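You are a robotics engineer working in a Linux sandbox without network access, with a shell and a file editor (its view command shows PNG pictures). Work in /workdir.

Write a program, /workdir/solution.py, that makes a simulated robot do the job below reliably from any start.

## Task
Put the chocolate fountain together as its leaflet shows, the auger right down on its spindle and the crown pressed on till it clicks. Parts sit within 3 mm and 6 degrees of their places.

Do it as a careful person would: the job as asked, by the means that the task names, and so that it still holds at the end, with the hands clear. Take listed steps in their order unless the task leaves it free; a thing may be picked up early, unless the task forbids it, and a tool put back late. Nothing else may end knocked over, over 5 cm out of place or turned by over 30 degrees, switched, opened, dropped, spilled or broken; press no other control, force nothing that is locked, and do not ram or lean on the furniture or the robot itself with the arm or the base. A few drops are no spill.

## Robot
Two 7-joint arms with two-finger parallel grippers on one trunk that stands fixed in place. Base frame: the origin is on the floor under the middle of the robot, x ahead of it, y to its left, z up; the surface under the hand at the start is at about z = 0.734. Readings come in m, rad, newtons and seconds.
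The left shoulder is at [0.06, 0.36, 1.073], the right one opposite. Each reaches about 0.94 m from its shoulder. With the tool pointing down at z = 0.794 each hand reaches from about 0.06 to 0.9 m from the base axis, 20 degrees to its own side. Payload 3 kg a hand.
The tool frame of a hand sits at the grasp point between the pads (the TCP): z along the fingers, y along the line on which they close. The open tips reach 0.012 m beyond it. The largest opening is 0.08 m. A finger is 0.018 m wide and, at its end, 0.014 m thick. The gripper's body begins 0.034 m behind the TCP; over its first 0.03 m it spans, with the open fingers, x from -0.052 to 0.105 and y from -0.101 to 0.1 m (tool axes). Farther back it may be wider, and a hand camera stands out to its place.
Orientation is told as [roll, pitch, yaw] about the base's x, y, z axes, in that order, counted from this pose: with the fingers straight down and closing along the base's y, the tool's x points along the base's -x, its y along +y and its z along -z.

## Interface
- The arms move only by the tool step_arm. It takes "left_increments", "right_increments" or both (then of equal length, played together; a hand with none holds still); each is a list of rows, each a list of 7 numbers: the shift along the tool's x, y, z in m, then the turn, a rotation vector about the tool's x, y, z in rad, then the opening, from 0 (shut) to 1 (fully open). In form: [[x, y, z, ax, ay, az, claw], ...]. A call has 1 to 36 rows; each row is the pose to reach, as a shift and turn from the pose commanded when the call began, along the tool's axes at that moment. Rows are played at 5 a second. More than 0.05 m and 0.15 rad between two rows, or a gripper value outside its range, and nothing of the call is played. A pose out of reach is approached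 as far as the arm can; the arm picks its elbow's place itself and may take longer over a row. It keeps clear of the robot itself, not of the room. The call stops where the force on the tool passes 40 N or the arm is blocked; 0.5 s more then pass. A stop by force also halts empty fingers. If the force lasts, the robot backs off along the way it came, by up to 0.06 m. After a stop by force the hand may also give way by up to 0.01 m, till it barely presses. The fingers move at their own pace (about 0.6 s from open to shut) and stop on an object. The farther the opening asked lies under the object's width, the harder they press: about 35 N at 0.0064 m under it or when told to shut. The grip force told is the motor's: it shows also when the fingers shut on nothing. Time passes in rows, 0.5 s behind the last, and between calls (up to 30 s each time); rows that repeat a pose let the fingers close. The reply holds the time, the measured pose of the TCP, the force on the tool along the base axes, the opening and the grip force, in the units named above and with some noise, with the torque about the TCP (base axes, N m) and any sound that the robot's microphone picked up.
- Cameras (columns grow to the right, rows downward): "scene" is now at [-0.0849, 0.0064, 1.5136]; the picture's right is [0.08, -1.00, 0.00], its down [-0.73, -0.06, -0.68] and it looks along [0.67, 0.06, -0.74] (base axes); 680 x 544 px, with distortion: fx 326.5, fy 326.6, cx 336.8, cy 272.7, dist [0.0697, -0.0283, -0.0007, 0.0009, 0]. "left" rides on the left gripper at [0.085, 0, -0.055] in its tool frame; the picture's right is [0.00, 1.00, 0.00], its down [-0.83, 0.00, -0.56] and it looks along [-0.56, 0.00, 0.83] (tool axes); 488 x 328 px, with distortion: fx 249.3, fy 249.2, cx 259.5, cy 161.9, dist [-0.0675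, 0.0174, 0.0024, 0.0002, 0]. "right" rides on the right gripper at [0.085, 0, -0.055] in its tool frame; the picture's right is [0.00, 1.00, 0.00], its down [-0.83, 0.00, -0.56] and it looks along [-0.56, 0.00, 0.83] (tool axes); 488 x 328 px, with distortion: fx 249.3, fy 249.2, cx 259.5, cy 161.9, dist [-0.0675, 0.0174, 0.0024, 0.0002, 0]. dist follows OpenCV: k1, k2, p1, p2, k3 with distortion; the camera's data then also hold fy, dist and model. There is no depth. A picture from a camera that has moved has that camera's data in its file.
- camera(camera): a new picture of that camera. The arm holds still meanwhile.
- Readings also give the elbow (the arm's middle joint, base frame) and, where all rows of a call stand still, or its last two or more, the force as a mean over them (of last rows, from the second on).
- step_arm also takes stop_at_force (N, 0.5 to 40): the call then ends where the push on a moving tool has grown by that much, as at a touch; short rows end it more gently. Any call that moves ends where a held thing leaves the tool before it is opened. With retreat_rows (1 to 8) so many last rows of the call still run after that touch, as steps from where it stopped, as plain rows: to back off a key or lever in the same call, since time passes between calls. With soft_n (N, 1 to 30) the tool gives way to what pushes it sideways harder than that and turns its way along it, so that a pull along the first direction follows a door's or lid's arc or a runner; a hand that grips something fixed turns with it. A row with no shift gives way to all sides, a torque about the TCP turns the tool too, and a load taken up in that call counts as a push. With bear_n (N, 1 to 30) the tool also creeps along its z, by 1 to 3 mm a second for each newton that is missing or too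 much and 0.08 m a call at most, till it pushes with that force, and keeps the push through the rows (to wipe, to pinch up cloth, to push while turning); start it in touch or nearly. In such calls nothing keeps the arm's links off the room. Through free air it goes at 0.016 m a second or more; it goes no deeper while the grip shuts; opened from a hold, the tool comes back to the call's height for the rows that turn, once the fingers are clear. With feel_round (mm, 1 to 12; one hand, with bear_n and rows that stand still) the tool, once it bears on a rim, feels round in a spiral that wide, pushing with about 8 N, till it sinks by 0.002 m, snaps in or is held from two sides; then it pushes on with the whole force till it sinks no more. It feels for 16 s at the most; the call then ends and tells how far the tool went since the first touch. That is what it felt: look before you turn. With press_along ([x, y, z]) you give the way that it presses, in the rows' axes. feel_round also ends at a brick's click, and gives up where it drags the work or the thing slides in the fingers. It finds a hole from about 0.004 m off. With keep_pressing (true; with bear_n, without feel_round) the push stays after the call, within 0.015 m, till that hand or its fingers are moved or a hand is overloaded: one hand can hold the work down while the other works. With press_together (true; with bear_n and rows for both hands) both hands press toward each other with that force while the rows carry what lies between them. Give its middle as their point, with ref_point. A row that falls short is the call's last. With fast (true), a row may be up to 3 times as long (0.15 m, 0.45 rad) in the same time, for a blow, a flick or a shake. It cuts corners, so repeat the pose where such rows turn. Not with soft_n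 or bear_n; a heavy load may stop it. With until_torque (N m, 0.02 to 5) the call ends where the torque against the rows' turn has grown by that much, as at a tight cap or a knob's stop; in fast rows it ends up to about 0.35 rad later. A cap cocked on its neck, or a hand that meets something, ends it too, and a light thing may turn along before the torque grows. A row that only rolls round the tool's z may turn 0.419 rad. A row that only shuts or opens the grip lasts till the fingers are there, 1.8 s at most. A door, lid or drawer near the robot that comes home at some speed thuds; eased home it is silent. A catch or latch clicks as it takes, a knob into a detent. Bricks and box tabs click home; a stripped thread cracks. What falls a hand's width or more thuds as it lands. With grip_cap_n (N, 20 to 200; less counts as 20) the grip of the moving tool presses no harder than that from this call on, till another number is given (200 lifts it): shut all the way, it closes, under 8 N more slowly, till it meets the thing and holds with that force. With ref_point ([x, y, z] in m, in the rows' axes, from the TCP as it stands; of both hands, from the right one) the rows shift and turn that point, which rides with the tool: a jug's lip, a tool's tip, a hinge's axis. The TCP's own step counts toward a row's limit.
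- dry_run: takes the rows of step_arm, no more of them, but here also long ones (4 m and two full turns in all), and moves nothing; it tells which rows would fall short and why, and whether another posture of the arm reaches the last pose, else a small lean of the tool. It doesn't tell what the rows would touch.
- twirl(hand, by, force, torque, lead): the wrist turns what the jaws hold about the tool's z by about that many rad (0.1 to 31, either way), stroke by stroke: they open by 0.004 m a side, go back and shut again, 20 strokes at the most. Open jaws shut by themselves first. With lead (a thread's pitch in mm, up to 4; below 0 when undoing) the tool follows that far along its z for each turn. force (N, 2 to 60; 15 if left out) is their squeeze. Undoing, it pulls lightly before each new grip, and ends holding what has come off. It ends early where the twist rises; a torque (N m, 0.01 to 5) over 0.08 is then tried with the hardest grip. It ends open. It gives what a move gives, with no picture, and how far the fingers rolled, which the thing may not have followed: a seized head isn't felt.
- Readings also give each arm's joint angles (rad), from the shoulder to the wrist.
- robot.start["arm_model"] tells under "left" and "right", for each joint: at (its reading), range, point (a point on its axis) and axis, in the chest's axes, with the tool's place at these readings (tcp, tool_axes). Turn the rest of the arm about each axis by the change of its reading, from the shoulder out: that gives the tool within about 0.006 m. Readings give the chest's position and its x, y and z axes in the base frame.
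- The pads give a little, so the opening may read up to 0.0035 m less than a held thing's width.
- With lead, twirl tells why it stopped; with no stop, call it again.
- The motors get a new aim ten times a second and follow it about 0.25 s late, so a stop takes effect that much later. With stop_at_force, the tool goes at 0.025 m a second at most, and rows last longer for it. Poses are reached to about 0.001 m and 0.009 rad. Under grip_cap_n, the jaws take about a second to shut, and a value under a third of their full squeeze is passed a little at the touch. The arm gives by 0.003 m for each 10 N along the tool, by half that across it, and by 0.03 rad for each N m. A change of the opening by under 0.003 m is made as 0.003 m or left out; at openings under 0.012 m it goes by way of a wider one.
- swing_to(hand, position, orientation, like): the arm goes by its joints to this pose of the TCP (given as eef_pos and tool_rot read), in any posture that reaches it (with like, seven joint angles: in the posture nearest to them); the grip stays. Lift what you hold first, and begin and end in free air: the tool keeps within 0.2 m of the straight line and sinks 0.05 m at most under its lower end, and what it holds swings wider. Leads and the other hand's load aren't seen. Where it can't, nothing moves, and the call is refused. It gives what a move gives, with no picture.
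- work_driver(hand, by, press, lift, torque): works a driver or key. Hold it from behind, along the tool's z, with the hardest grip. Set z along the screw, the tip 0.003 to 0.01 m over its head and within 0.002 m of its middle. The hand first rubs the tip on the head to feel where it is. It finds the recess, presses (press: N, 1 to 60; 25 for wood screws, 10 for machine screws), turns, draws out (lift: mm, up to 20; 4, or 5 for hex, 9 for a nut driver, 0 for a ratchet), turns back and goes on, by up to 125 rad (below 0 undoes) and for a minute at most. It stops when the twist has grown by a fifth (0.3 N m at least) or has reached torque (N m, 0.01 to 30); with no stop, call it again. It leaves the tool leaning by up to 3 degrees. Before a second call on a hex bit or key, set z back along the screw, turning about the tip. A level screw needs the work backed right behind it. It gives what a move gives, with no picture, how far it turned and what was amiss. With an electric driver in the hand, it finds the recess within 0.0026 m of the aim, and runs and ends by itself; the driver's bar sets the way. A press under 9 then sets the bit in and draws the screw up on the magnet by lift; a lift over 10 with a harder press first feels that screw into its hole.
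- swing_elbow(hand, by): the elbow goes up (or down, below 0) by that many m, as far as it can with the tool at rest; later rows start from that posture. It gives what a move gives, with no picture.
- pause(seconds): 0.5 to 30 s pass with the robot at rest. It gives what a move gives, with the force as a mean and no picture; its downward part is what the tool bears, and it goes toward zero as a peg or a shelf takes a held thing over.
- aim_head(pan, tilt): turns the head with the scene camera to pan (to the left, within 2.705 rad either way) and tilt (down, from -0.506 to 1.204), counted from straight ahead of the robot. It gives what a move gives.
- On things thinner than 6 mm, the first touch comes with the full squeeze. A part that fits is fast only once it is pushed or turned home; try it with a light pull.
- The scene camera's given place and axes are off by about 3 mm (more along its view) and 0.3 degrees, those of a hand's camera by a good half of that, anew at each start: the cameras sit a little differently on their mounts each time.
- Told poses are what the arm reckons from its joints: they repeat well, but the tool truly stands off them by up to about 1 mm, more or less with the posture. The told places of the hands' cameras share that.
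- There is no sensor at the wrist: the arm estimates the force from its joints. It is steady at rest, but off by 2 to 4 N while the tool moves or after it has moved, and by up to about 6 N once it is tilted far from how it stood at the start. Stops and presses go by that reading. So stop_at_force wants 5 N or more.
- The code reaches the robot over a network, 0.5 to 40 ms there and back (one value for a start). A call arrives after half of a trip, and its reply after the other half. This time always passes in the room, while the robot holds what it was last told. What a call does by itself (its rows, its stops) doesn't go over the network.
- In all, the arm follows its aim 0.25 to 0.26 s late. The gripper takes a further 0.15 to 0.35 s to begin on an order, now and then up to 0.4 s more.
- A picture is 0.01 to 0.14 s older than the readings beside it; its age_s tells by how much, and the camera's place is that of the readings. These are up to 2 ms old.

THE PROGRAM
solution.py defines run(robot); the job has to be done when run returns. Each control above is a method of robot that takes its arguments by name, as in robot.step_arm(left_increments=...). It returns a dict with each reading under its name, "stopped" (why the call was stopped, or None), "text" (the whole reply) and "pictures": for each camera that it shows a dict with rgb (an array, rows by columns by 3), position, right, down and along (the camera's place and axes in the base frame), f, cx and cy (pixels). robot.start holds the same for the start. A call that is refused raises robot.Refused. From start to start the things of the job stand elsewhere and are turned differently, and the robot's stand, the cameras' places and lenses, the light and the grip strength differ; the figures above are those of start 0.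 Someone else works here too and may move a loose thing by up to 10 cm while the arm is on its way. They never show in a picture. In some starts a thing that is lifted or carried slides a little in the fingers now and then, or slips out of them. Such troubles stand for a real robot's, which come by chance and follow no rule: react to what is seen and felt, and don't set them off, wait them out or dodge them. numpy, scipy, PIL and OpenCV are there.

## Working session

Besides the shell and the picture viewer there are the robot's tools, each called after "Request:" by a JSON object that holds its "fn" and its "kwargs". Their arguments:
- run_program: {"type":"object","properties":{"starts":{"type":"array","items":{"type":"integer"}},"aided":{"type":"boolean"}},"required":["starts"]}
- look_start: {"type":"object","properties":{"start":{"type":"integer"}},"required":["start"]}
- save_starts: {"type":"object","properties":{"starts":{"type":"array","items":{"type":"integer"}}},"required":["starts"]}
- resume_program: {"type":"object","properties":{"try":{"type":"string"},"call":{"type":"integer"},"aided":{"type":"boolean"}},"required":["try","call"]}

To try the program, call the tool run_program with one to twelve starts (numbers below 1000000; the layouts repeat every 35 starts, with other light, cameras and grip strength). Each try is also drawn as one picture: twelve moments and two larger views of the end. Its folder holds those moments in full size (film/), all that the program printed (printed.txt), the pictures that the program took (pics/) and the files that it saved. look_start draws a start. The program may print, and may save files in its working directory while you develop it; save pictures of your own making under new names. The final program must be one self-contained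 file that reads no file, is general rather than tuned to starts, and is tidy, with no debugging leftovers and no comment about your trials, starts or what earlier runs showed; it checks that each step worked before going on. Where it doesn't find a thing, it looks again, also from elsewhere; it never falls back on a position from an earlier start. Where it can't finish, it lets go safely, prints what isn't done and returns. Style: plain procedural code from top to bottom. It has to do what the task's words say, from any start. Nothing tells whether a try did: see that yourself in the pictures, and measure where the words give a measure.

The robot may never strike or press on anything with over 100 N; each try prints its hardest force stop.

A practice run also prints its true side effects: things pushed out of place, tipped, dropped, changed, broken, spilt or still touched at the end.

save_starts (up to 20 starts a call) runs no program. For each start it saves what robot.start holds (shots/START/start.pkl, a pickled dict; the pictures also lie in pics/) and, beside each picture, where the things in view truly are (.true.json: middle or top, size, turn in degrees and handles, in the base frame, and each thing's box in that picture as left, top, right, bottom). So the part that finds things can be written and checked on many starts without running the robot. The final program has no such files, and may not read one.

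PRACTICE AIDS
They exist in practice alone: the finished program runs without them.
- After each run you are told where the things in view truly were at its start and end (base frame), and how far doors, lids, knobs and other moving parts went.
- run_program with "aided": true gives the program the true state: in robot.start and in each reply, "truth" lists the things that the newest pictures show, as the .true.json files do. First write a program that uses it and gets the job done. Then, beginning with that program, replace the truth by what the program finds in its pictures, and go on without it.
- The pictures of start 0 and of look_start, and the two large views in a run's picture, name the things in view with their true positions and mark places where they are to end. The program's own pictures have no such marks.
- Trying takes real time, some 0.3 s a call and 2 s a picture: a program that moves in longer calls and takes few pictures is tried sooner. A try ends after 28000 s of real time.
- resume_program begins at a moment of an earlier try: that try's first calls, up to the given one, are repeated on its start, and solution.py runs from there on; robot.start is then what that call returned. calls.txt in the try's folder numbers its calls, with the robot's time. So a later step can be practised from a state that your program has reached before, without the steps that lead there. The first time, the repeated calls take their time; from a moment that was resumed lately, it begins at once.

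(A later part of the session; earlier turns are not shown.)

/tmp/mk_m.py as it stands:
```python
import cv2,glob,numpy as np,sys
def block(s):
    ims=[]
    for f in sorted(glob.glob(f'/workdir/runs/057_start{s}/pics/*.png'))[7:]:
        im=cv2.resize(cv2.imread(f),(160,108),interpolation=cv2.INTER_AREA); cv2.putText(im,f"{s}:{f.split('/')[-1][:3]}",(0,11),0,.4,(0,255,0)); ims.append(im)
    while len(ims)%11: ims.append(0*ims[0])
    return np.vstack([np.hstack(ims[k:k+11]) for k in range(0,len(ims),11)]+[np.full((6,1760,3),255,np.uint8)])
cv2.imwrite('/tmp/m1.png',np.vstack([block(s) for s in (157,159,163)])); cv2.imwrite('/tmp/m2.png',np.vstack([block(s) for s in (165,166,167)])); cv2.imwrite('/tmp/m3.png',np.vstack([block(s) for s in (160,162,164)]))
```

View /tmp/m1.png

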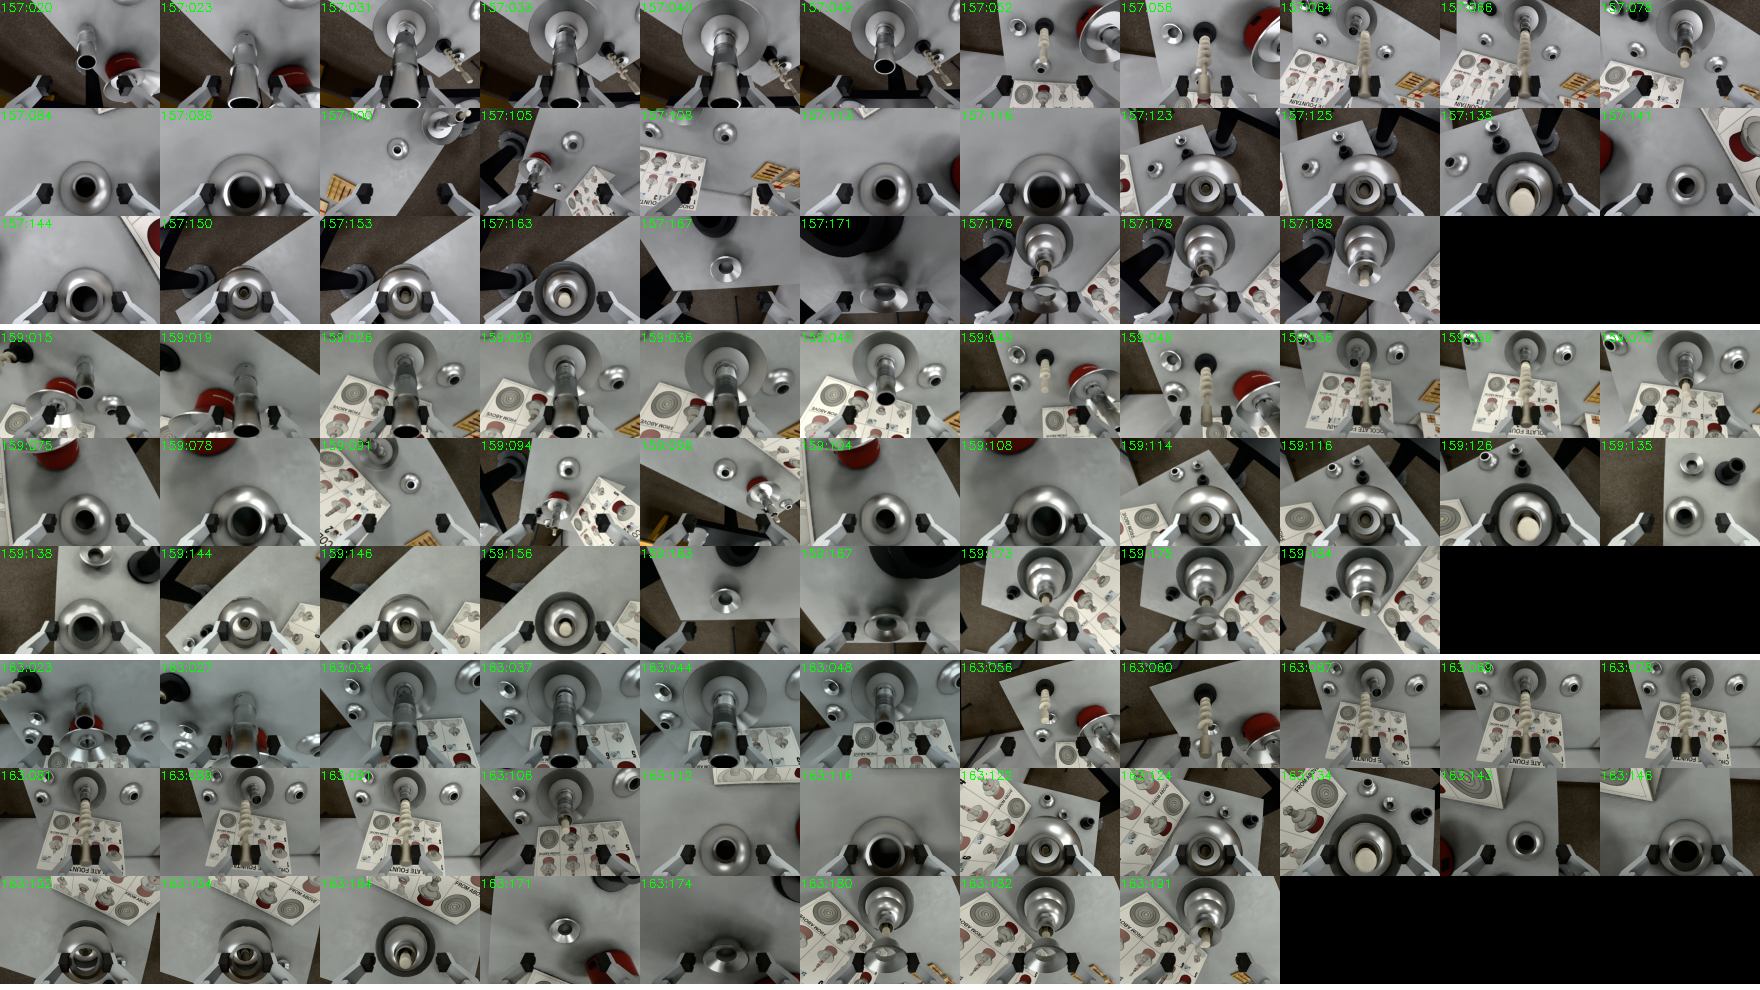

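View /tmp/m2.png

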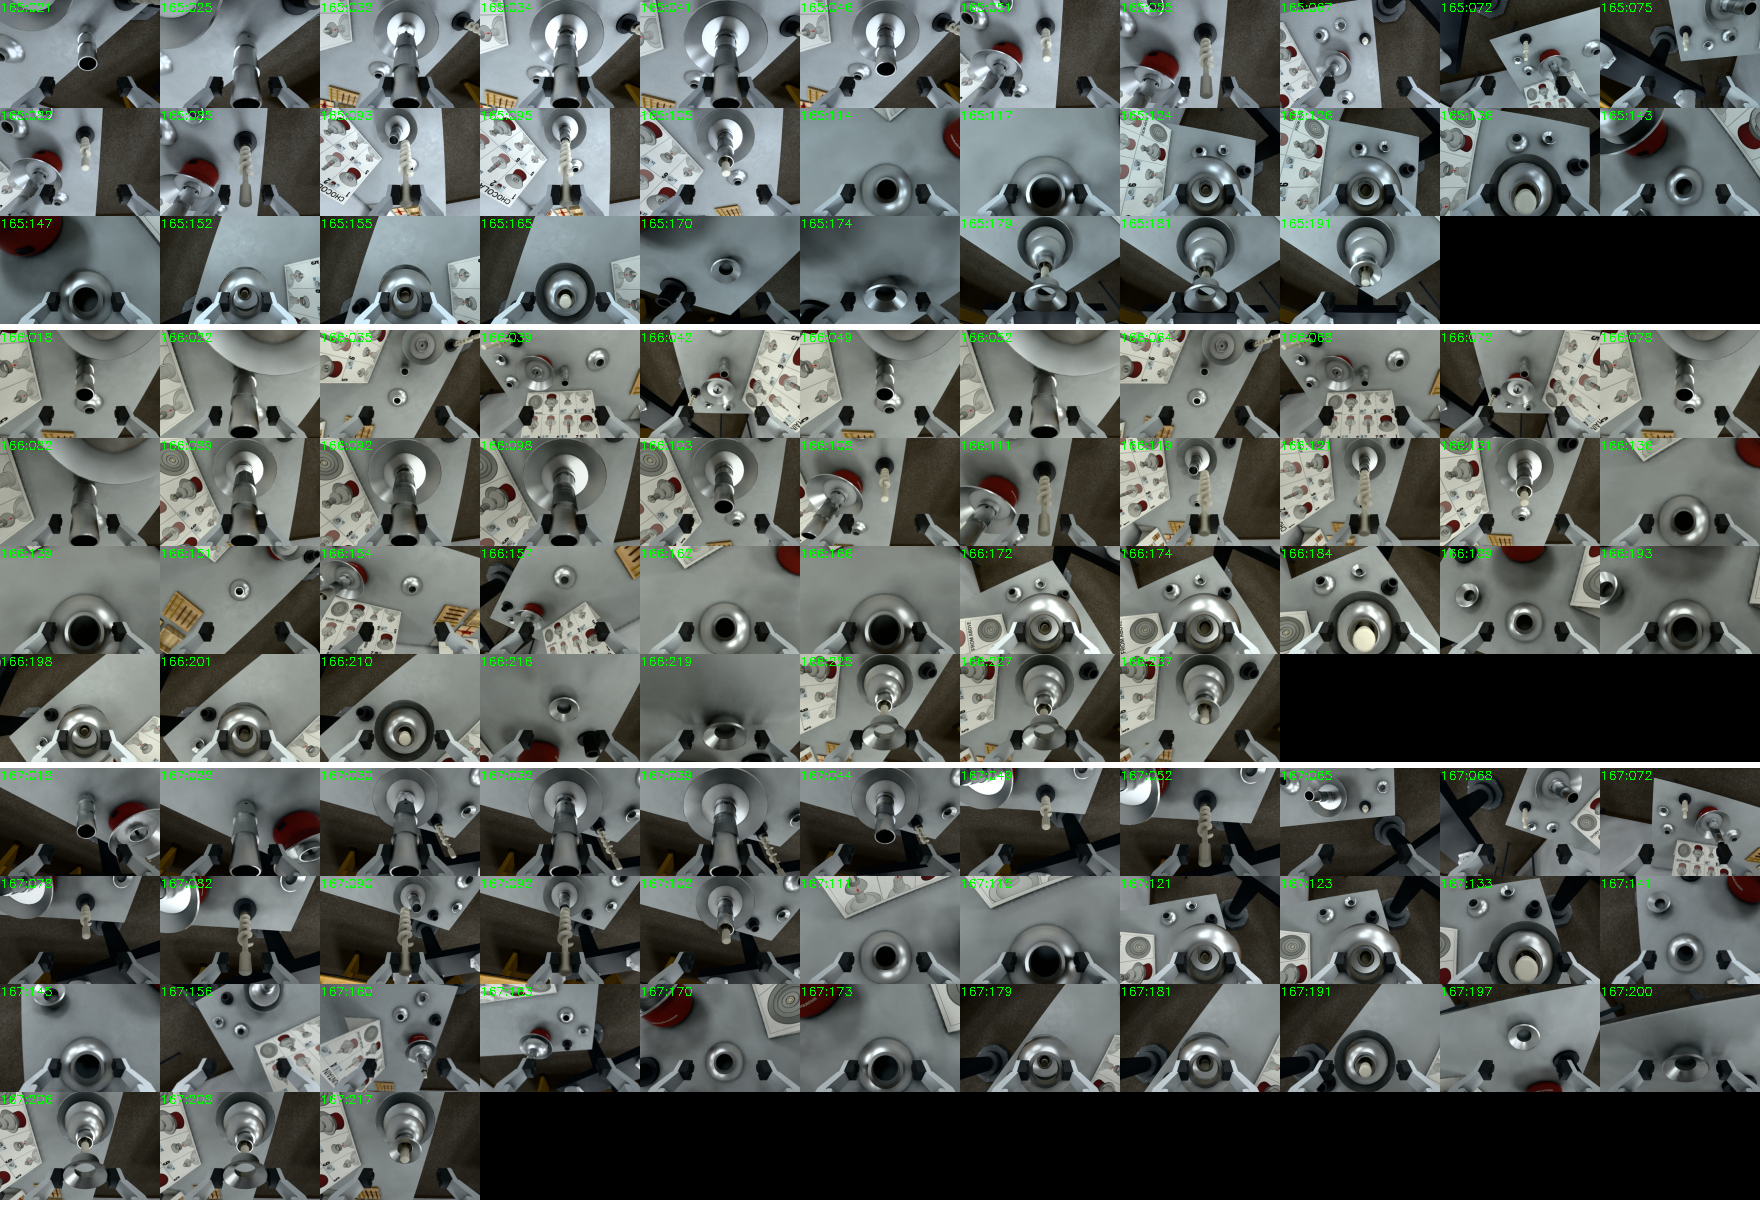

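View /tmp/m3.png

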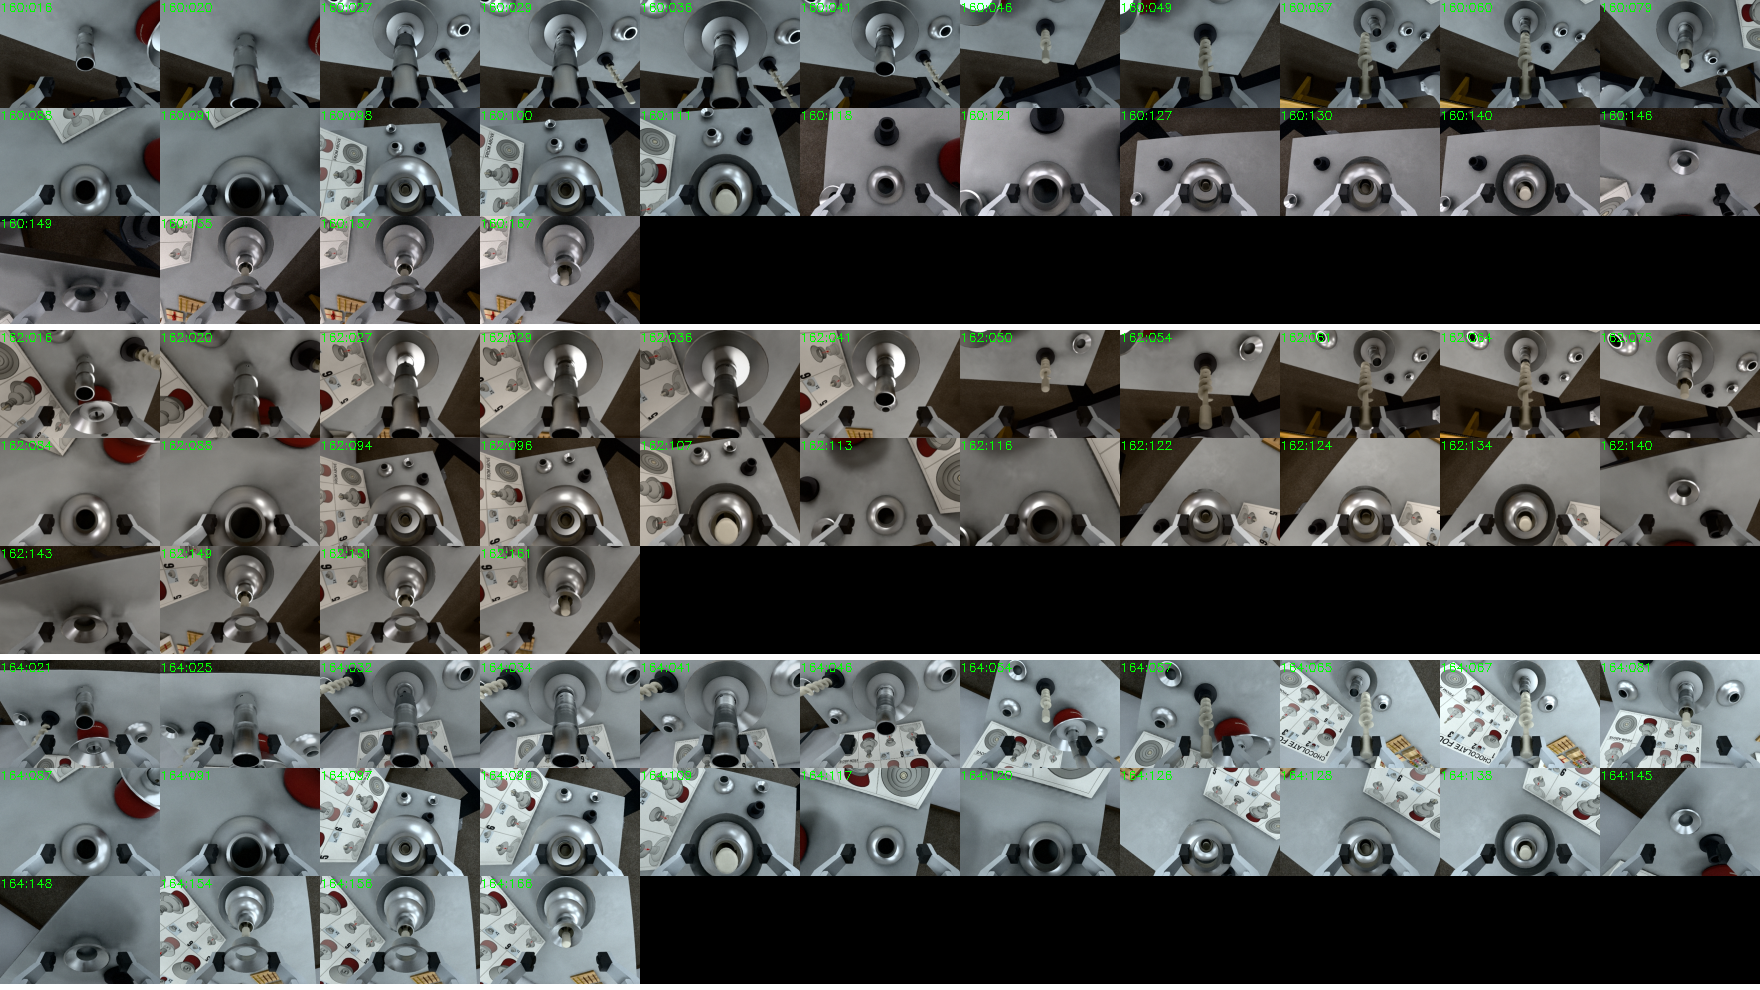

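View /workdir/runs/057_start166/film.png

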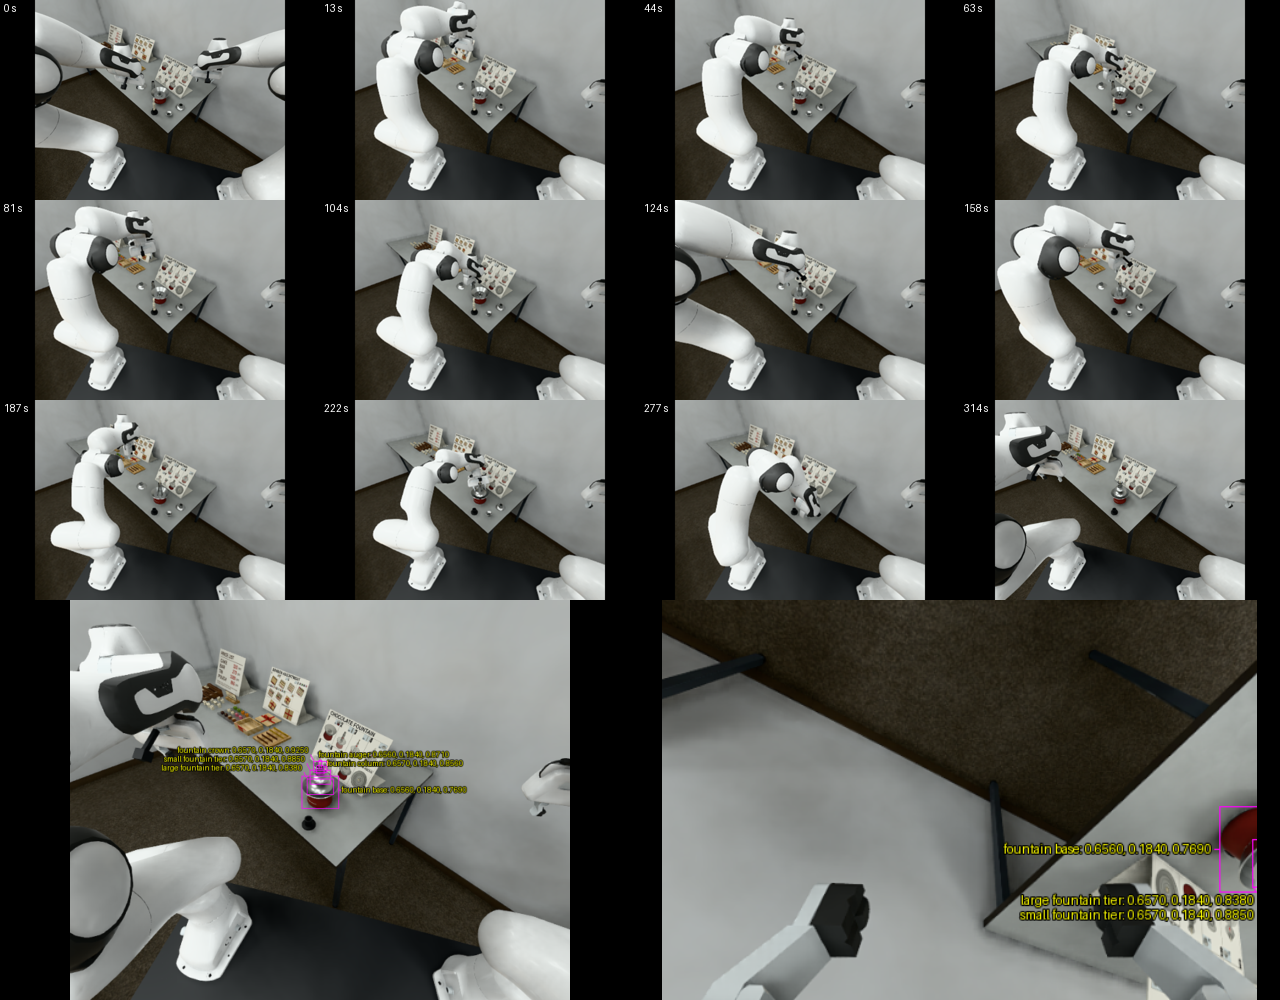

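Request:
{"fn": "run_program", "kwargs": {"starts": [169,170,171,172,173,174,175,176,179,191,216,154]}}

```text
start 169: the program ran to its end; ended at 267 s after 172 calls; force stops 0; side effects: none; picture: runs/058_start169/film.png
truly, at the start (base frame, m): fountain base middle [0.681, 0.041, 0.787], turned -123.0 degrees; fountain column middle [0.582, 0.211, 0.808], turned -173.0 degrees; fountain auger middle [0.495, 0.059, 0.831], turned -119.0 degrees; large fountain tier middle [0.806, 0.233, 0.757], turned 47.0 degrees; small fountain tier middle [0.592, -0.119, 0.755], turned 63.0 degrees; fountain crown middle [0.452, -0.027, 0.749], turned -124.0 degrees; auger stand middle [0.495, 0.059, 0.76], turned -119.0 degrees; fountain leaflet middle [0.916, -0.115, 0.871], turned -142.0 degrees
truly, at the end (base frame, m): fountain base middle [0.681, 0.041, 0.787], turned -123.0 degrees; fountain column middle [0.68, 0.041, 0.874], turned 168.0 degrees; fountain auger middle [0.681, 0.041, 0.889], turned -119.0 degrees; large fountain tier middle [0.68, 0.041, 0.856], turned 15.0 degrees; small fountain tier middle [0.68, 0.041, 0.903], turned 93.0 degrees; fountain crown middle [0.68, 0.041, 0.943], turned -106.0 degrees
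The fountain is put together.

start 170: the program ran to its end; ended at 227 s after 144 calls; force stops 0; side effects: none; picture: runs/058_start170/film.png
truly, at the start (base frame, m): fountain base middle [0.677, 0.108, 0.773], turned -98.0 degrees; fountain column middle [0.609, 0.315, 0.794], turned -179.0 degrees; fountain auger middle [0.573, -0.013, 0.817], turned -106.0 degrees; large fountain tier middle [0.739, 0.313, 0.743], turned 55.0 degrees; small fountain tier middle [0.766, -0.12, 0.741], turned -14.0 degrees; fountain crown middle [0.656, -0.098, 0.735], turned 132.0 degrees; auger stand middle [0.573, -0.013, 0.746], turned -106.0 degrees
truly, at the end (base frame, m): fountain base middle [0.677, 0.108, 0.773], turned -98.0 degrees; fountain column middle [0.677, 0.107, 0.86], turned 165.0 degrees; fountain auger middle [0.677, 0.108, 0.875], turned -90.0 degrees; large fountain tier middle [0.677, 0.107, 0.842], turned 26.0 degrees; small fountain tier middle [0.677, 0.107, 0.889], turned 1.0 degrees; fountain crown middle [0.677, 0.107, 0.929], turned 146.0 degrees
The fountain is put together.

start 171: the program ran to its end; ended at 227 s after 144 calls; force stops 0; side effects: none; picture: runs/058_start171/film.png
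truly, at the start (base frame, m): fountain base middle [0.584, 0.095, 0.782], turned -6.0 degrees; fountain column middle [0.532, 0.245, 0.803], turned 76.0 degrees; fountain auger middle [0.432, -0.042, 0.826], turned -92.0 degrees; large fountain tier middle [0.699, 0.304, 0.752], turned -41.0 degrees; small fountain tier middle [0.644, -0.106, 0.75], turned -13.0 degrees; fountain crown middle [0.54, -0.112, 0.744], turned 149.0 degrees; auger stand middle [0.432, -0.042, 0.756], turned -92.0 degrees; fountain leaflet middle [0.894, 0.091, 0.866], turned -100.0 degrees
truly, at the end (base frame, m): fountain base middle [0.584, 0.095, 0.782], turned -6.0 degrees; fountain column middle [0.584, 0.094, 0.869], turned 62.0 degrees; fountain auger middle [0.584, 0.095, 0.884], turned -77.0 degrees; large fountain tier middle [0.584, 0.094, 0.851], turned -86.0 degrees; small fountain tier middle [0.583, 0.094, 0.898], turned 2.0 degrees; fountain crown middle [0.584, 0.094, 0.938], turned 164.0 degrees
The fountain is put together.

start 172: the program ran to its end; ended at 214 s after 140 calls; force stops 0; side effects: none; picture: runs/058_start172/film.png
truly, at the start (base frame, m): fountain base middle [0.693, 0.267, 0.778], turned 148.0 degrees; fountain column middle [0.553, 0.365, 0.799], turned -28.0 degrees; fountain auger middle [0.504, 0.252, 0.822], turned -138.0 degrees; large fountain tier middle [0.728, 0.513, 0.748], turned -164.0 degrees; small fountain tier middle [0.405, 0.115, 0.746], turned -132.0 degrees; fountain crown middle [0.573, 0.096, 0.74], turned 0.0 degrees; auger stand middle [0.504, 0.252, 0.751], turned -138.0 degrees
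truly, at the end (base frame, m): fountain base middle [0.693, 0.267, 0.778], turned 148.0 degrees; fountain column middle [0.693, 0.267, 0.865], turned -44.0 degrees; fountain auger middle [0.693, 0.267, 0.88], turned -139.0 degrees; large fountain tier middle [0.693, 0.266, 0.847], turned 166.0 degrees; small fountain tier middle [0.693, 0.267, 0.894], turned -147.0 degrees; fountain crown middle [0.693, 0.267, 0.934], turned 15.0 degrees
The fountain is put together.

start 173: the program ran to its end; ended at 221 s after 141 calls; force stops 0; side effects: none; picture: runs/058_start173/film.png
truly, at the start (base frame, m): fountain base middle [0.695, 0.112, 0.78], turned -123.0 degrees; fountain column middle [0.717, 0.309, 0.801], turned 46.0 degrees; fountain auger middle [0.55, -0.012, 0.824], turned -119.0 degrees; large fountain tier middle [0.889, 0.293, 0.75], turned 52.0 degrees; small fountain tier middle [0.627, -0.123, 0.748], turned 13.0 degrees; fountain crown middle [0.447, 0.015, 0.742], turned 53.0 degrees; auger stand middle [0.55, -0.012, 0.753], turned -119.0 degrees
truly, at the end (base frame, m): fountain base middle [0.695, 0.112, 0.78], turned -123.0 degrees; fountain column middle [0.696, 0.112, 0.867], turned 31.0 degrees; fountain auger middle [0.695, 0.112, 0.882], turned -120.0 degrees; large fountain tier middle [0.696, 0.112, 0.849], turned -9.0 degrees; small fountain tier middle [0.696, 0.112, 0.896], turned 58.0 degrees; fountain crown middle [0.696, 0.112, 0.936], turned 68.0 degrees
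The fountain is put together.

start 174: the program ran to its end; ended at 224 s after 142 calls; force stops 0; side effects: none; picture: runs/058_start174/film.png
truly, at the start (base frame, m): fountain base middle [0.609, 0.125, 0.772], turned -72.0 degrees; fountain column middle [0.509, 0.38, 0.793], turned -59.0 degrees; fountain auger middle [0.57, -0.043, 0.816], turned -111.0 degrees; large fountain tier middle [0.67, 0.361, 0.742], turned 89.0 degrees; small fountain tier middle [0.709, -0.113, 0.74], turned -5.0 degrees; fountain crown middle [0.461, -0.106, 0.734], turned 15.0 degrees; auger stand middle [0.57, -0.043, 0.745], turned -111.0 degrees
truly, at the end (base frame, m): fountain base middle [0.609, 0.125, 0.772], turned -72.0 degrees; fountain column middle [0.609, 0.125, 0.859], turned -90.0 degrees; fountain auger middle [0.609, 0.125, 0.874], turned -146.0 degrees; large fountain tier middle [0.61, 0.125, 0.841], turned 59.0 degrees; small fountain tier middle [0.609, 0.125, 0.888], turned 81.0 degrees; fountain crown middle [0.609, 0.125, 0.928], turned 45.0 degrees
The fountain is put together.

start 175: the program ran to its end; ended at 268 s after 171 calls; force stops 0; side effects: none; picture: runs/058_start175/film.png
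truly, at the start (base frame, m): fountain base middle [0.591, 0.141, 0.783], turned -128.0 degrees; fountain column middle [0.736, 0.342, 0.804], turned 137.0 degrees; fountain auger middle [0.459, 0.063, 0.827], turned -132.0 degrees; large fountain tier middle [0.802, 0.232, 0.753], turned 70.0 degrees; small fountain tier middle [0.554, -0.062, 0.751], turned -9.0 degrees; fountain crown middle [0.419, -0.037, 0.745], turned -10.0 degrees; fountain leaflet middle [0.824, -0.095, 0.867], turned -121.0 degrees; auger stand middle [0.459, 0.063, 0.756], turned -132.0 degrees
truly, at the end (base frame, m): fountain base middle [0.591, 0.141, 0.783], turned -128.0 degrees; fountain column middle [0.59, 0.141, 0.87], turned 119.0 degrees; fountain auger middle [0.591, 0.141, 0.885], turned -117.0 degrees; large fountain tier middle [0.591, 0.141, 0.852], turned 0.0 degrees; small fountain tier middle [0.59, 0.141, 0.899], turned 52.0 degrees; fountain crown middle [0.59, 0.141, 0.939], turned 20.0 degrees
The fountain is put together.

start 176: the program ran to its end; ended at 235 s after 149 calls; force stops 0; side effects: none; picture: runs/058_start176/film.png
truly, at the start (base frame, m): fountain base middle [0.663, 0.092, 0.776], turned -109.0 degrees; fountain column middle [0.597, 0.257, 0.797], turned -123.0 degrees; fountain auger middle [0.585, -0.064, 0.82], turned -117.0 degrees; large fountain tier middle [0.799, 0.329, 0.746], turned -174.0 degrees; small fountain tier middle [0.71, -0.101, 0.744], turned -3.0 degrees; fountain crown middle [0.487, -0.131, 0.738], turned 169.0 degrees; auger stand middle [0.585, -0.064, 0.75], turned -117.0 degrees
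truly, at the end (base frame, m): fountain base middle [0.663, 0.092, 0.776], turned -109.0 degrees; fountain column middle [0.663, 0.093, 0.863], turned -138.0 degrees; fountain auger middle [0.663, 0.093, 0.878], turned -101.0 degrees; large fountain tier middle [0.663, 0.093, 0.845], turned 140.0 degrees; small fountain tier middle [0.663, 0.093, 0.892], turned -3.0 degrees; fountain crown middle [0.663, 0.093, 0.932], turned -164.0 degrees
The fountain is put together.

start 179: the program ran to its end; ended at 221 s after 144 calls; force stops 0; side effects: none; picture: runs/058_start179/film.png
truly, at the start (base frame, m): fountain base middle [0.756, 0.153, 0.785], turned -129.0 degrees; fountain column middle [0.787, 0.386, 0.806], turned 69.0 degrees; fountain auger middle [0.579, 0.176, 0.829], turned -132.0 degrees; large fountain tier middle [0.902, 0.328, 0.755], turned 121.0 degrees; small fountain tier middle [0.655, -0.061, 0.753], turned 115.0 degrees; fountain crown middle [0.509, 0.051, 0.747], turned -68.0 degrees; auger stand middle [0.579, 0.176, 0.759], turned -132.0 degrees
truly, at the end (base frame, m): fountain base middle [0.756, 0.153, 0.785], turned -129.0 degrees; fountain column middle [0.756, 0.154, 0.872], turned 55.0 degrees; fountain auger middle [0.756, 0.153, 0.887], turned -133.0 degrees; large fountain tier middle [0.756, 0.154, 0.854], turned 77.0 degrees; small fountain tier middle [0.756, 0.154, 0.901], turned 130.0 degrees; fountain crown middle [0.756, 0.154, 0.941], turned -54.0 degrees
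The fountain is put together.

start 191: the program ran to its end; ended at 290 s after 178 calls; force stops 0; side effects: none; picture: runs/058_start191/film.png
truly, at the start (base frame, m): fountain base middle [0.681, -0.108, 0.788], turned -60.0 degrees; fountain column middle [0.713, 0.11, 0.809], turned 132.0 degrees; fountain auger middle [0.472, -0.153, 0.832], turned -170.0 degrees; large fountain tier middle [0.866, -0.036, 0.758], turned -44.0 degrees; small fountain tier middle [0.549, -0.285, 0.756], turned 26.0 degrees; fountain crown middle [0.33, -0.122, 0.75], turned 139.0 degrees; fountain leaflet middle [0.789, -0.352, 0.872], turned -149.0 degrees; auger stand middle [0.472, -0.153, 0.762], turned -170.0 degrees
truly, at the end (base frame, m): fountain base middle [0.681, -0.108, 0.788], turned -60.0 degrees; fountain column middle [0.681, -0.108, 0.875], turned 117.0 degrees; fountain auger middle [0.681, -0.108, 0.89], turned -170.0 degrees; large fountain tier middle [0.681, -0.108, 0.857], turned -149.0 degrees; small fountain tier middle [0.682, -0.108, 0.904], turned 40.0 degrees; fountain crown middle [0.681, -0.108, 0.944], turned 124.0 degrees
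The fountain is put together.

start 216: the program ran to its end; ended at 295 s after 190 calls; force stops 0; side effects: none; picture: runs/058_start216/film.png
truly, at the start (base frame, m): fountain base middle [0.72, 0.035, 0.771], turned 147.0 degrees; fountain column middle [0.752, 0.314, 0.792], turned -17.0 degrees; fountain auger middle [0.555, 0.096, 0.815], turned -133.0 degrees; large fountain tier middle [0.9, 0.138, 0.741], turned 133.0 degrees; small fountain tier middle [0.523, -0.053, 0.74], turned 126.0 degrees; fountain crown middle [0.611, -0.104, 0.733], turned -140.0 degrees; auger stand middle [0.555, 0.096, 0.745], turned -133.0 degrees; fountain leaflet middle [0.95, -0.106, 0.855], turned -127.0 degrees
truly, at the end (base frame, m): fountain base middle [0.72, 0.035, 0.771], turned 147.0 degrees; fountain column middle [0.72, 0.035, 0.858], turned -32.0 degrees; fountain auger middle [0.72, 0.035, 0.873], turned -138.0 degrees; large fountain tier middle [0.72, 0.035, 0.84], turned 58.0 degrees; small fountain tier middle [0.72, 0.035, 0.888], turned 96.0 degrees; fountain crown middle [0.72, 0.035, 0.927], turned -125.0 degrees
The fountain is put together.

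start 154: the program ran to its end; ended at 229 s after 145 calls; force stops 0; side effects: none; picture: runs/058_start154/film.png
truly, at the start (base frame, m): fountain base middle [0.647, 0.121, 0.779], turned 100.0 degrees; fountain column middle [0.452, 0.022, 0.8], turned -119.0 degrees; fountain auger middle [0.454, -0.084, 0.823], turned -98.0 degrees; large fountain tier middle [0.619, 0.355, 0.749], turned -172.0 degrees; small fountain tier middle [0.662, -0.09, 0.747], turned 139.0 degrees; fountain crown middle [0.491, -0.194, 0.741], turned 90.0 degrees; auger stand middle [0.454, -0.084, 0.752], turned -98.0 degrees; fountain leaflet middle [0.902, 0.063, 0.862], turned -85.0 degrees
truly, at the end (base frame, m): fountain base middle [0.647, 0.121, 0.779], turned 100.0 degrees; fountain column middle [0.647, 0.121, 0.866], turned -104.0 degrees; fountain auger middle [0.647, 0.122, 0.881], turned -69.0 degrees; large fountain tier middle [0.647, 0.121, 0.848], turned -157.0 degrees; small fountain tier middle [0.647, 0.121, 0.895], turned 124.0 degrees; fountain crown middle [0.647, 0.121, 0.935], turned 120.0 degrees
The fountain is put together.
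```

```bash
cd /workdir && sed -n 14,50p runs/057_start166/calls.txt | awk '{printf "%s:%s:%s ", $1,$2,$4}'; echo; for d in runs/058_*; do echo -n "${d#*start}:$(ls $d/pics/*.png | wc -l) "; done; cmp solution.py /tmp/solution_v7.py && echo same
```

```text
14:28.8:step_arm 15:28.8:camera 16:30.3:step_arm 17:33.2:step_arm 18:33.2:camera 19:34.3:step_arm 20:35.0:step_arm 21:36.1:step_arm 22:37.5:step_arm 23:39.1:step_arm 24:40.3:step_arm 25:41.8:step_arm 26:42.9:step_arm 27:44.3:step_arm 28:45.5:swing_to 29:45.5:camera 30:47.7:swing_to 31:49.8:swing_to 32:49.8:camera 33:52.3:swing_to 34:54.0:swing_to 35:54.0:camera 36:56.7:swing_to 37:58.9:swing_to 38:61.0:swing_to 39:63.0:step_arm 40:63.0:camera 41:64.5:step_arm 42:67.4:step_arm 43:67.5:camera 44:68.5:step_arm 45:69.2:step_arm 46:70.9:step_arm 47:72.3:step_arm 48:73.4:step_arm 49:74.9:step_arm 50:76.0:step_arm 
154:33 169:38 170:33 171:33 172:33 173:33 174:33 175:38 176:33 179:33 191:38 216:43 same
```

```bash
cd /workdir && sed -e 's/057_/058_/' -e '$d' /tmp/mk_m.py > /tmp/mk_m2.py && echo "cv2.imwrite('/tmp/m1.png',np.vstack([block(s) for s in (169,175,191,216)]))" >> /tmp/mk_m2.py && python3 /tmp/mk_m2.py; for s in 191 216; do echo "== $s"; awk '{printf "%s:%s ", $2,substr($4,1,2)}' runs/058_start$s/calls.txt | cut -c1-1500; echo; done
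```

```text
== 191
1.0:st 2.4:sw 3.6:st 5.4:sw 5.5:ca 9.7:sw 11.9:sw 11.9:ca 14.8:sw 14.8:ca 16.7:sw 16.7:ca 27.5:sw 29.5:sw 31.6:sw 34.1:st 34.2:ca 35.7:st 38.7:st 38.7:ca 39.8:st 40.5:st 42.2:st 49.6:st 51.1:st 52.6:st 53.8:st 55.3:st 56.3:st 58.9:st 61.0:sw 61.0:ca 63.8:sw 66.5:sw 66.5:ca 69.0:sw 70.7:sw 70.8:ca 74.9:sw 76.9:st 76.9:ca 78.0:st 81.1:st 81.1:ca 82.2:st 83.0:st 84.6:st 86.0:st 90.1:st 90.2:ca 91.8:st 91.8:ca 92.9:st 93.9:st 95.6:st 96.4:st 97.7:st 97.7:ca 99.4:st 101.0:st 101.9:st 101.9:ca 104.1:st 106.5:sw 108.9:sw 110.8:sw 112.8:sw 114.8:sw 116.5:st 116.6:ca 117.6:st 120.5:st 120.6:ca 121.6:st 122.4:st 123.5:st 127.0:st 130.4:st 130.5:ca 132.1:st 132.2:ca 133.2:st 134.1:st 135.7:st 141.2:st 143.3:st 145.1:st 146.7:st 148.0:st 148.0:ca 149.8:st 152.0:sw 154.4:sw 156.9:st 156.9:ca 158.0:st 160.9:st 160.9:ca 162.0:st 162.7:st 164.4:st 169.7:st 169.7:ca 171.4:st 171.4:ca 172.5:st 176.0:st 177.6:st 179.5:st 180.8:st 182.0:st 183.5:st 184.5:st 184.5:ca 186.9:st 189.1:sw 191.2:sw 193.6:sw 195.9:sw 198.5:st 198.5:ca 199.6:st 202.7:st 202.7:ca 203.8:st 204.5:st 206.2:st 211.7:st 211.7:ca 213.2:st 213.2:ca 214.2:st 216.2:st 217.7:st 219.7:st 221.0:st 222.1:st 223.8:st 225.0:st 225.0:ca 227.1:st 229.6:sw 232.0:sw 234.2:sw 236.7:st 236.8:ca 237.8:st 240.7:st 240.8:ca 241.8:st 242.6:st 244.2:st 250.5:st 250.5:ca 251.8:st 251.8:ca 252.9:st 254.8:st 256.4:st 257.1:st 258.5:st 260.2:st 261.8:st 262.5:st 262.5:ca 264.4:st 266.4:sw 268.4:sw 270.4:sw 271.8:st 274.1:st 279.7:st 281.2:st 282.4:st

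== 216
1.0:st 3.0:sw 5.7:sw 5.7:ca 9.8:sw 12.0:sw 12.0:ca 13.5:sw 13.5:ca 15.6:sw 15.6:ca 26.5:sw 28.2:sw 30.1:st 30.2:ca 31.6:st 34.6:st 34.6:ca 35.7:st 36.4:st 38.2:st 39.6:st 45.2:st 45.2:ca 46.9:st 46.9:ca 48.0:st 49.0:st 50.5:st 51.2:st 52.6:st 52.6:ca 53.9:st 55.4:st 56.6:st 56.6:ca 58.8:st 60.9:sw 62.7:st 62.7:ca 64.1:st 67.3:st 67.3:ca 68.3:st 69.1:st 70.4:st 71.9:st 73.0:st 74.5:st 75.7:st 77.3:st 78.4:sw 78.5:ca 81.2:sw 84.4:sw 84.4:ca 88.2:sw 89.9:sw 89.9:ca 92.7:sw 94.7:sw 97.1:sw 98.8:st 98.9:ca 100.3:st 103.2:st 103.3:ca 104.3:st 105.0:st 106.4:st 109.9:st 112.7:st 112.7:ca 114.4:st 114.4:ca 115.4:st 116.3:st 117.9:st 123.4:st 125.5:st 126.7:st 128.2:st 129.6:st 129.6:ca 131.8:st 134.2:sw 136.8:st 136.9:ca 139.1:st 142.2:st 142.2:ca 143.2:st 144.0:st 145.6:st 149.9:st 151.4:st 152.9:st 154.1:st 155.6:st 156.8:st 159.4:st 161.1:sw 161.1:ca 162.9:sw 164.7:sw 164.7:ca 167.3:sw 169.0:sw 169.1:ca 171.5:sw 174.0:st 174.0:ca 175.3:st 178.4:st 178.4:ca 179.5:st 180.2:st 181.8:st 187.3:st 187.4:ca 189.0:st 189.0:ca 190.1:st 193.6:st 195.2:st 197.1:st 198.4:st 199.6:st 201.1:st 202.2:st 202.3:ca 204.7:st 206.7:sw 208.8:sw 211.3:st 211.4:ca 212.9:st 216.0:st 216.1:ca 217.1:st 217.8:st 219.7:st 225.1:st 225.1:ca 226.6:st 226.6:ca 227.7:st 229.6:st 231.1:st 233.1:st 234.4:st 235.7:st 237.3:st 238.4:st 238.4:ca 240.5:st 242.7:sw 245.0:sw 247.6:st 247.6:ca 248.6:st 251.7:st 251.8:ca 252.8:st 253.5:st 255.4:st 260.2:st 260.3:ca 261.5:st 261.5:ca 262.6:st 264.5:st 266.1:st 266.8:st 268
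```

View /tmp/m1.png

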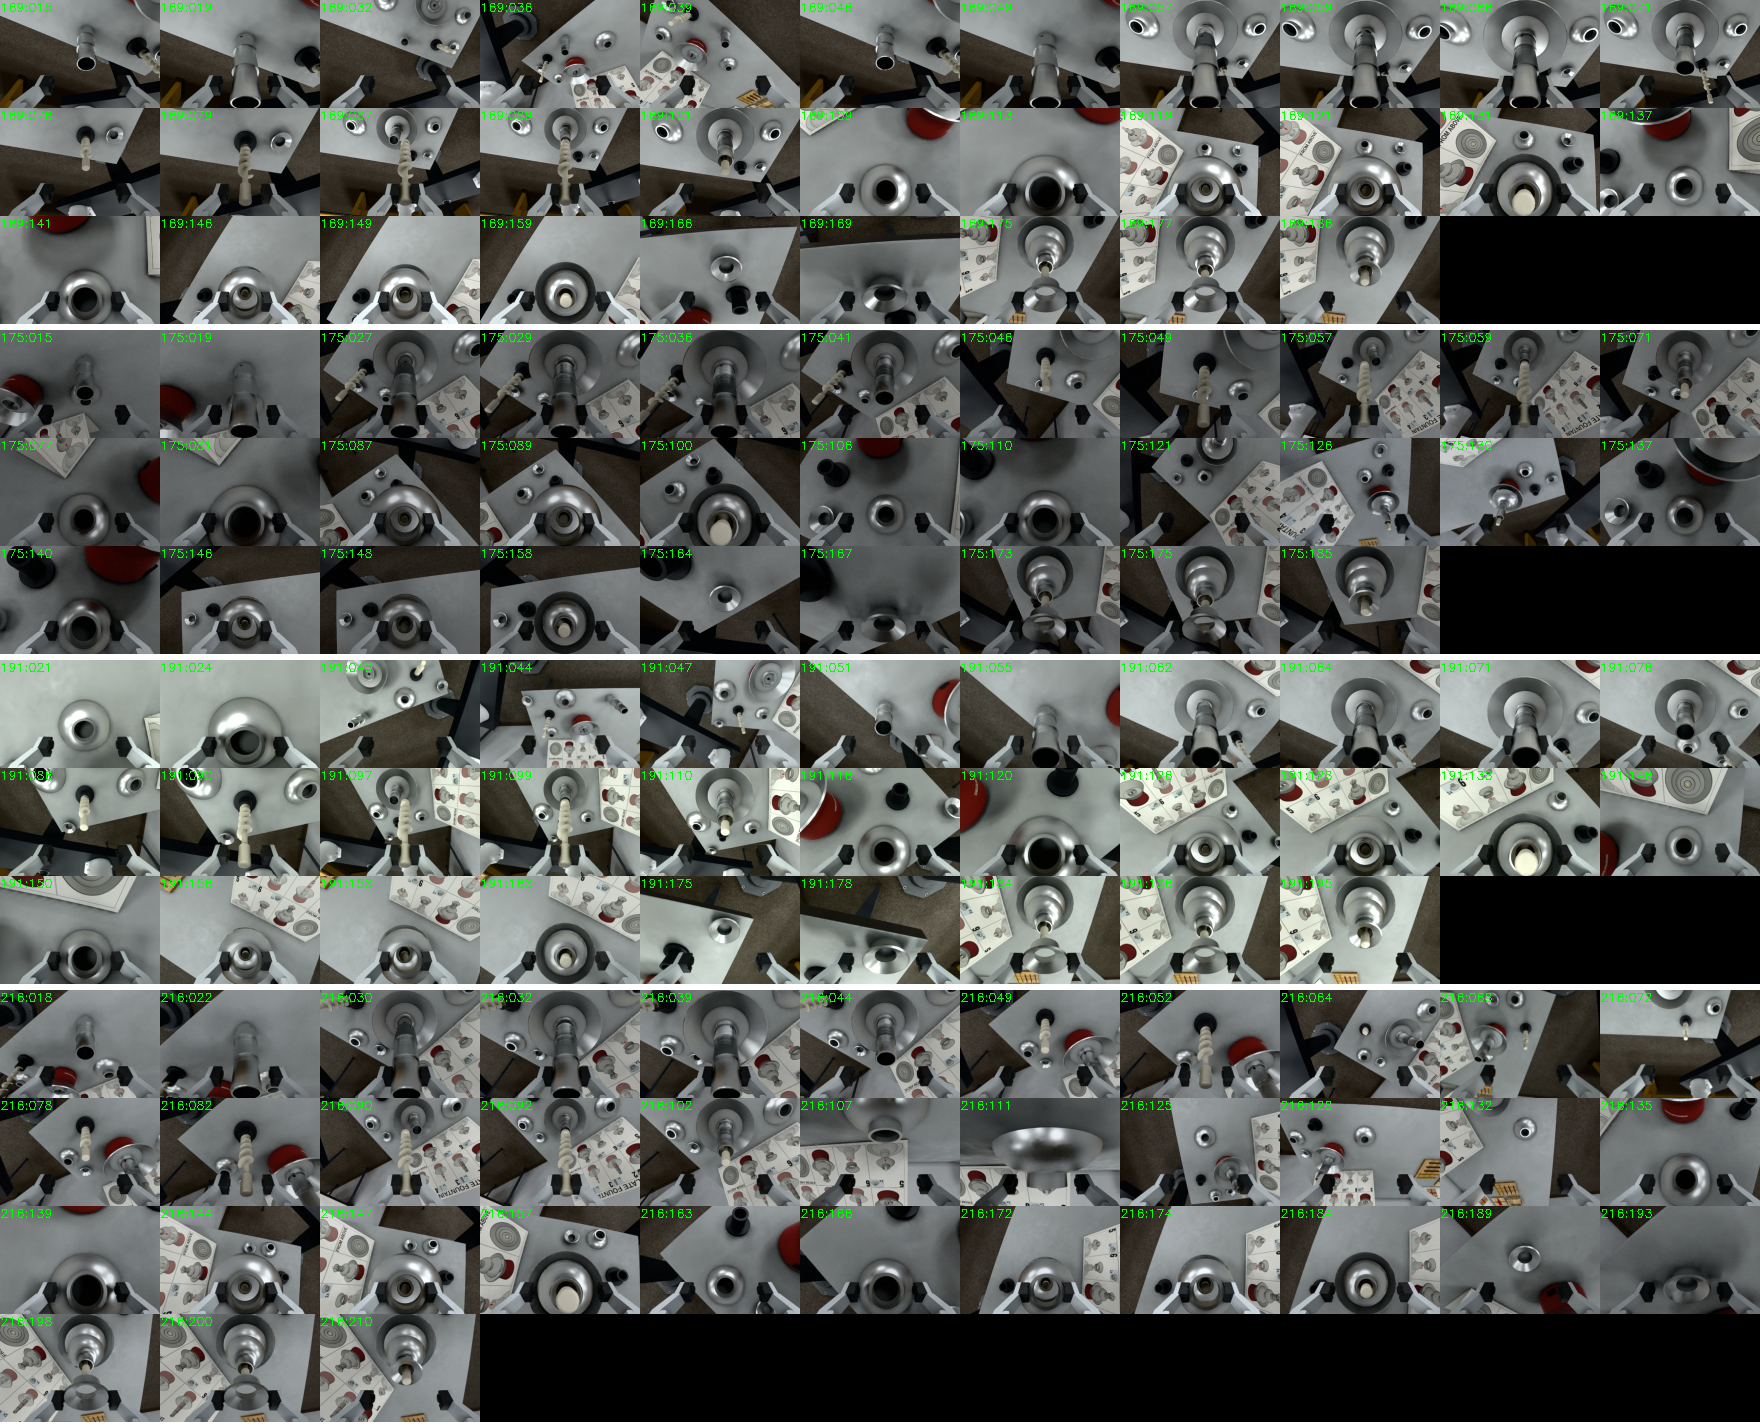

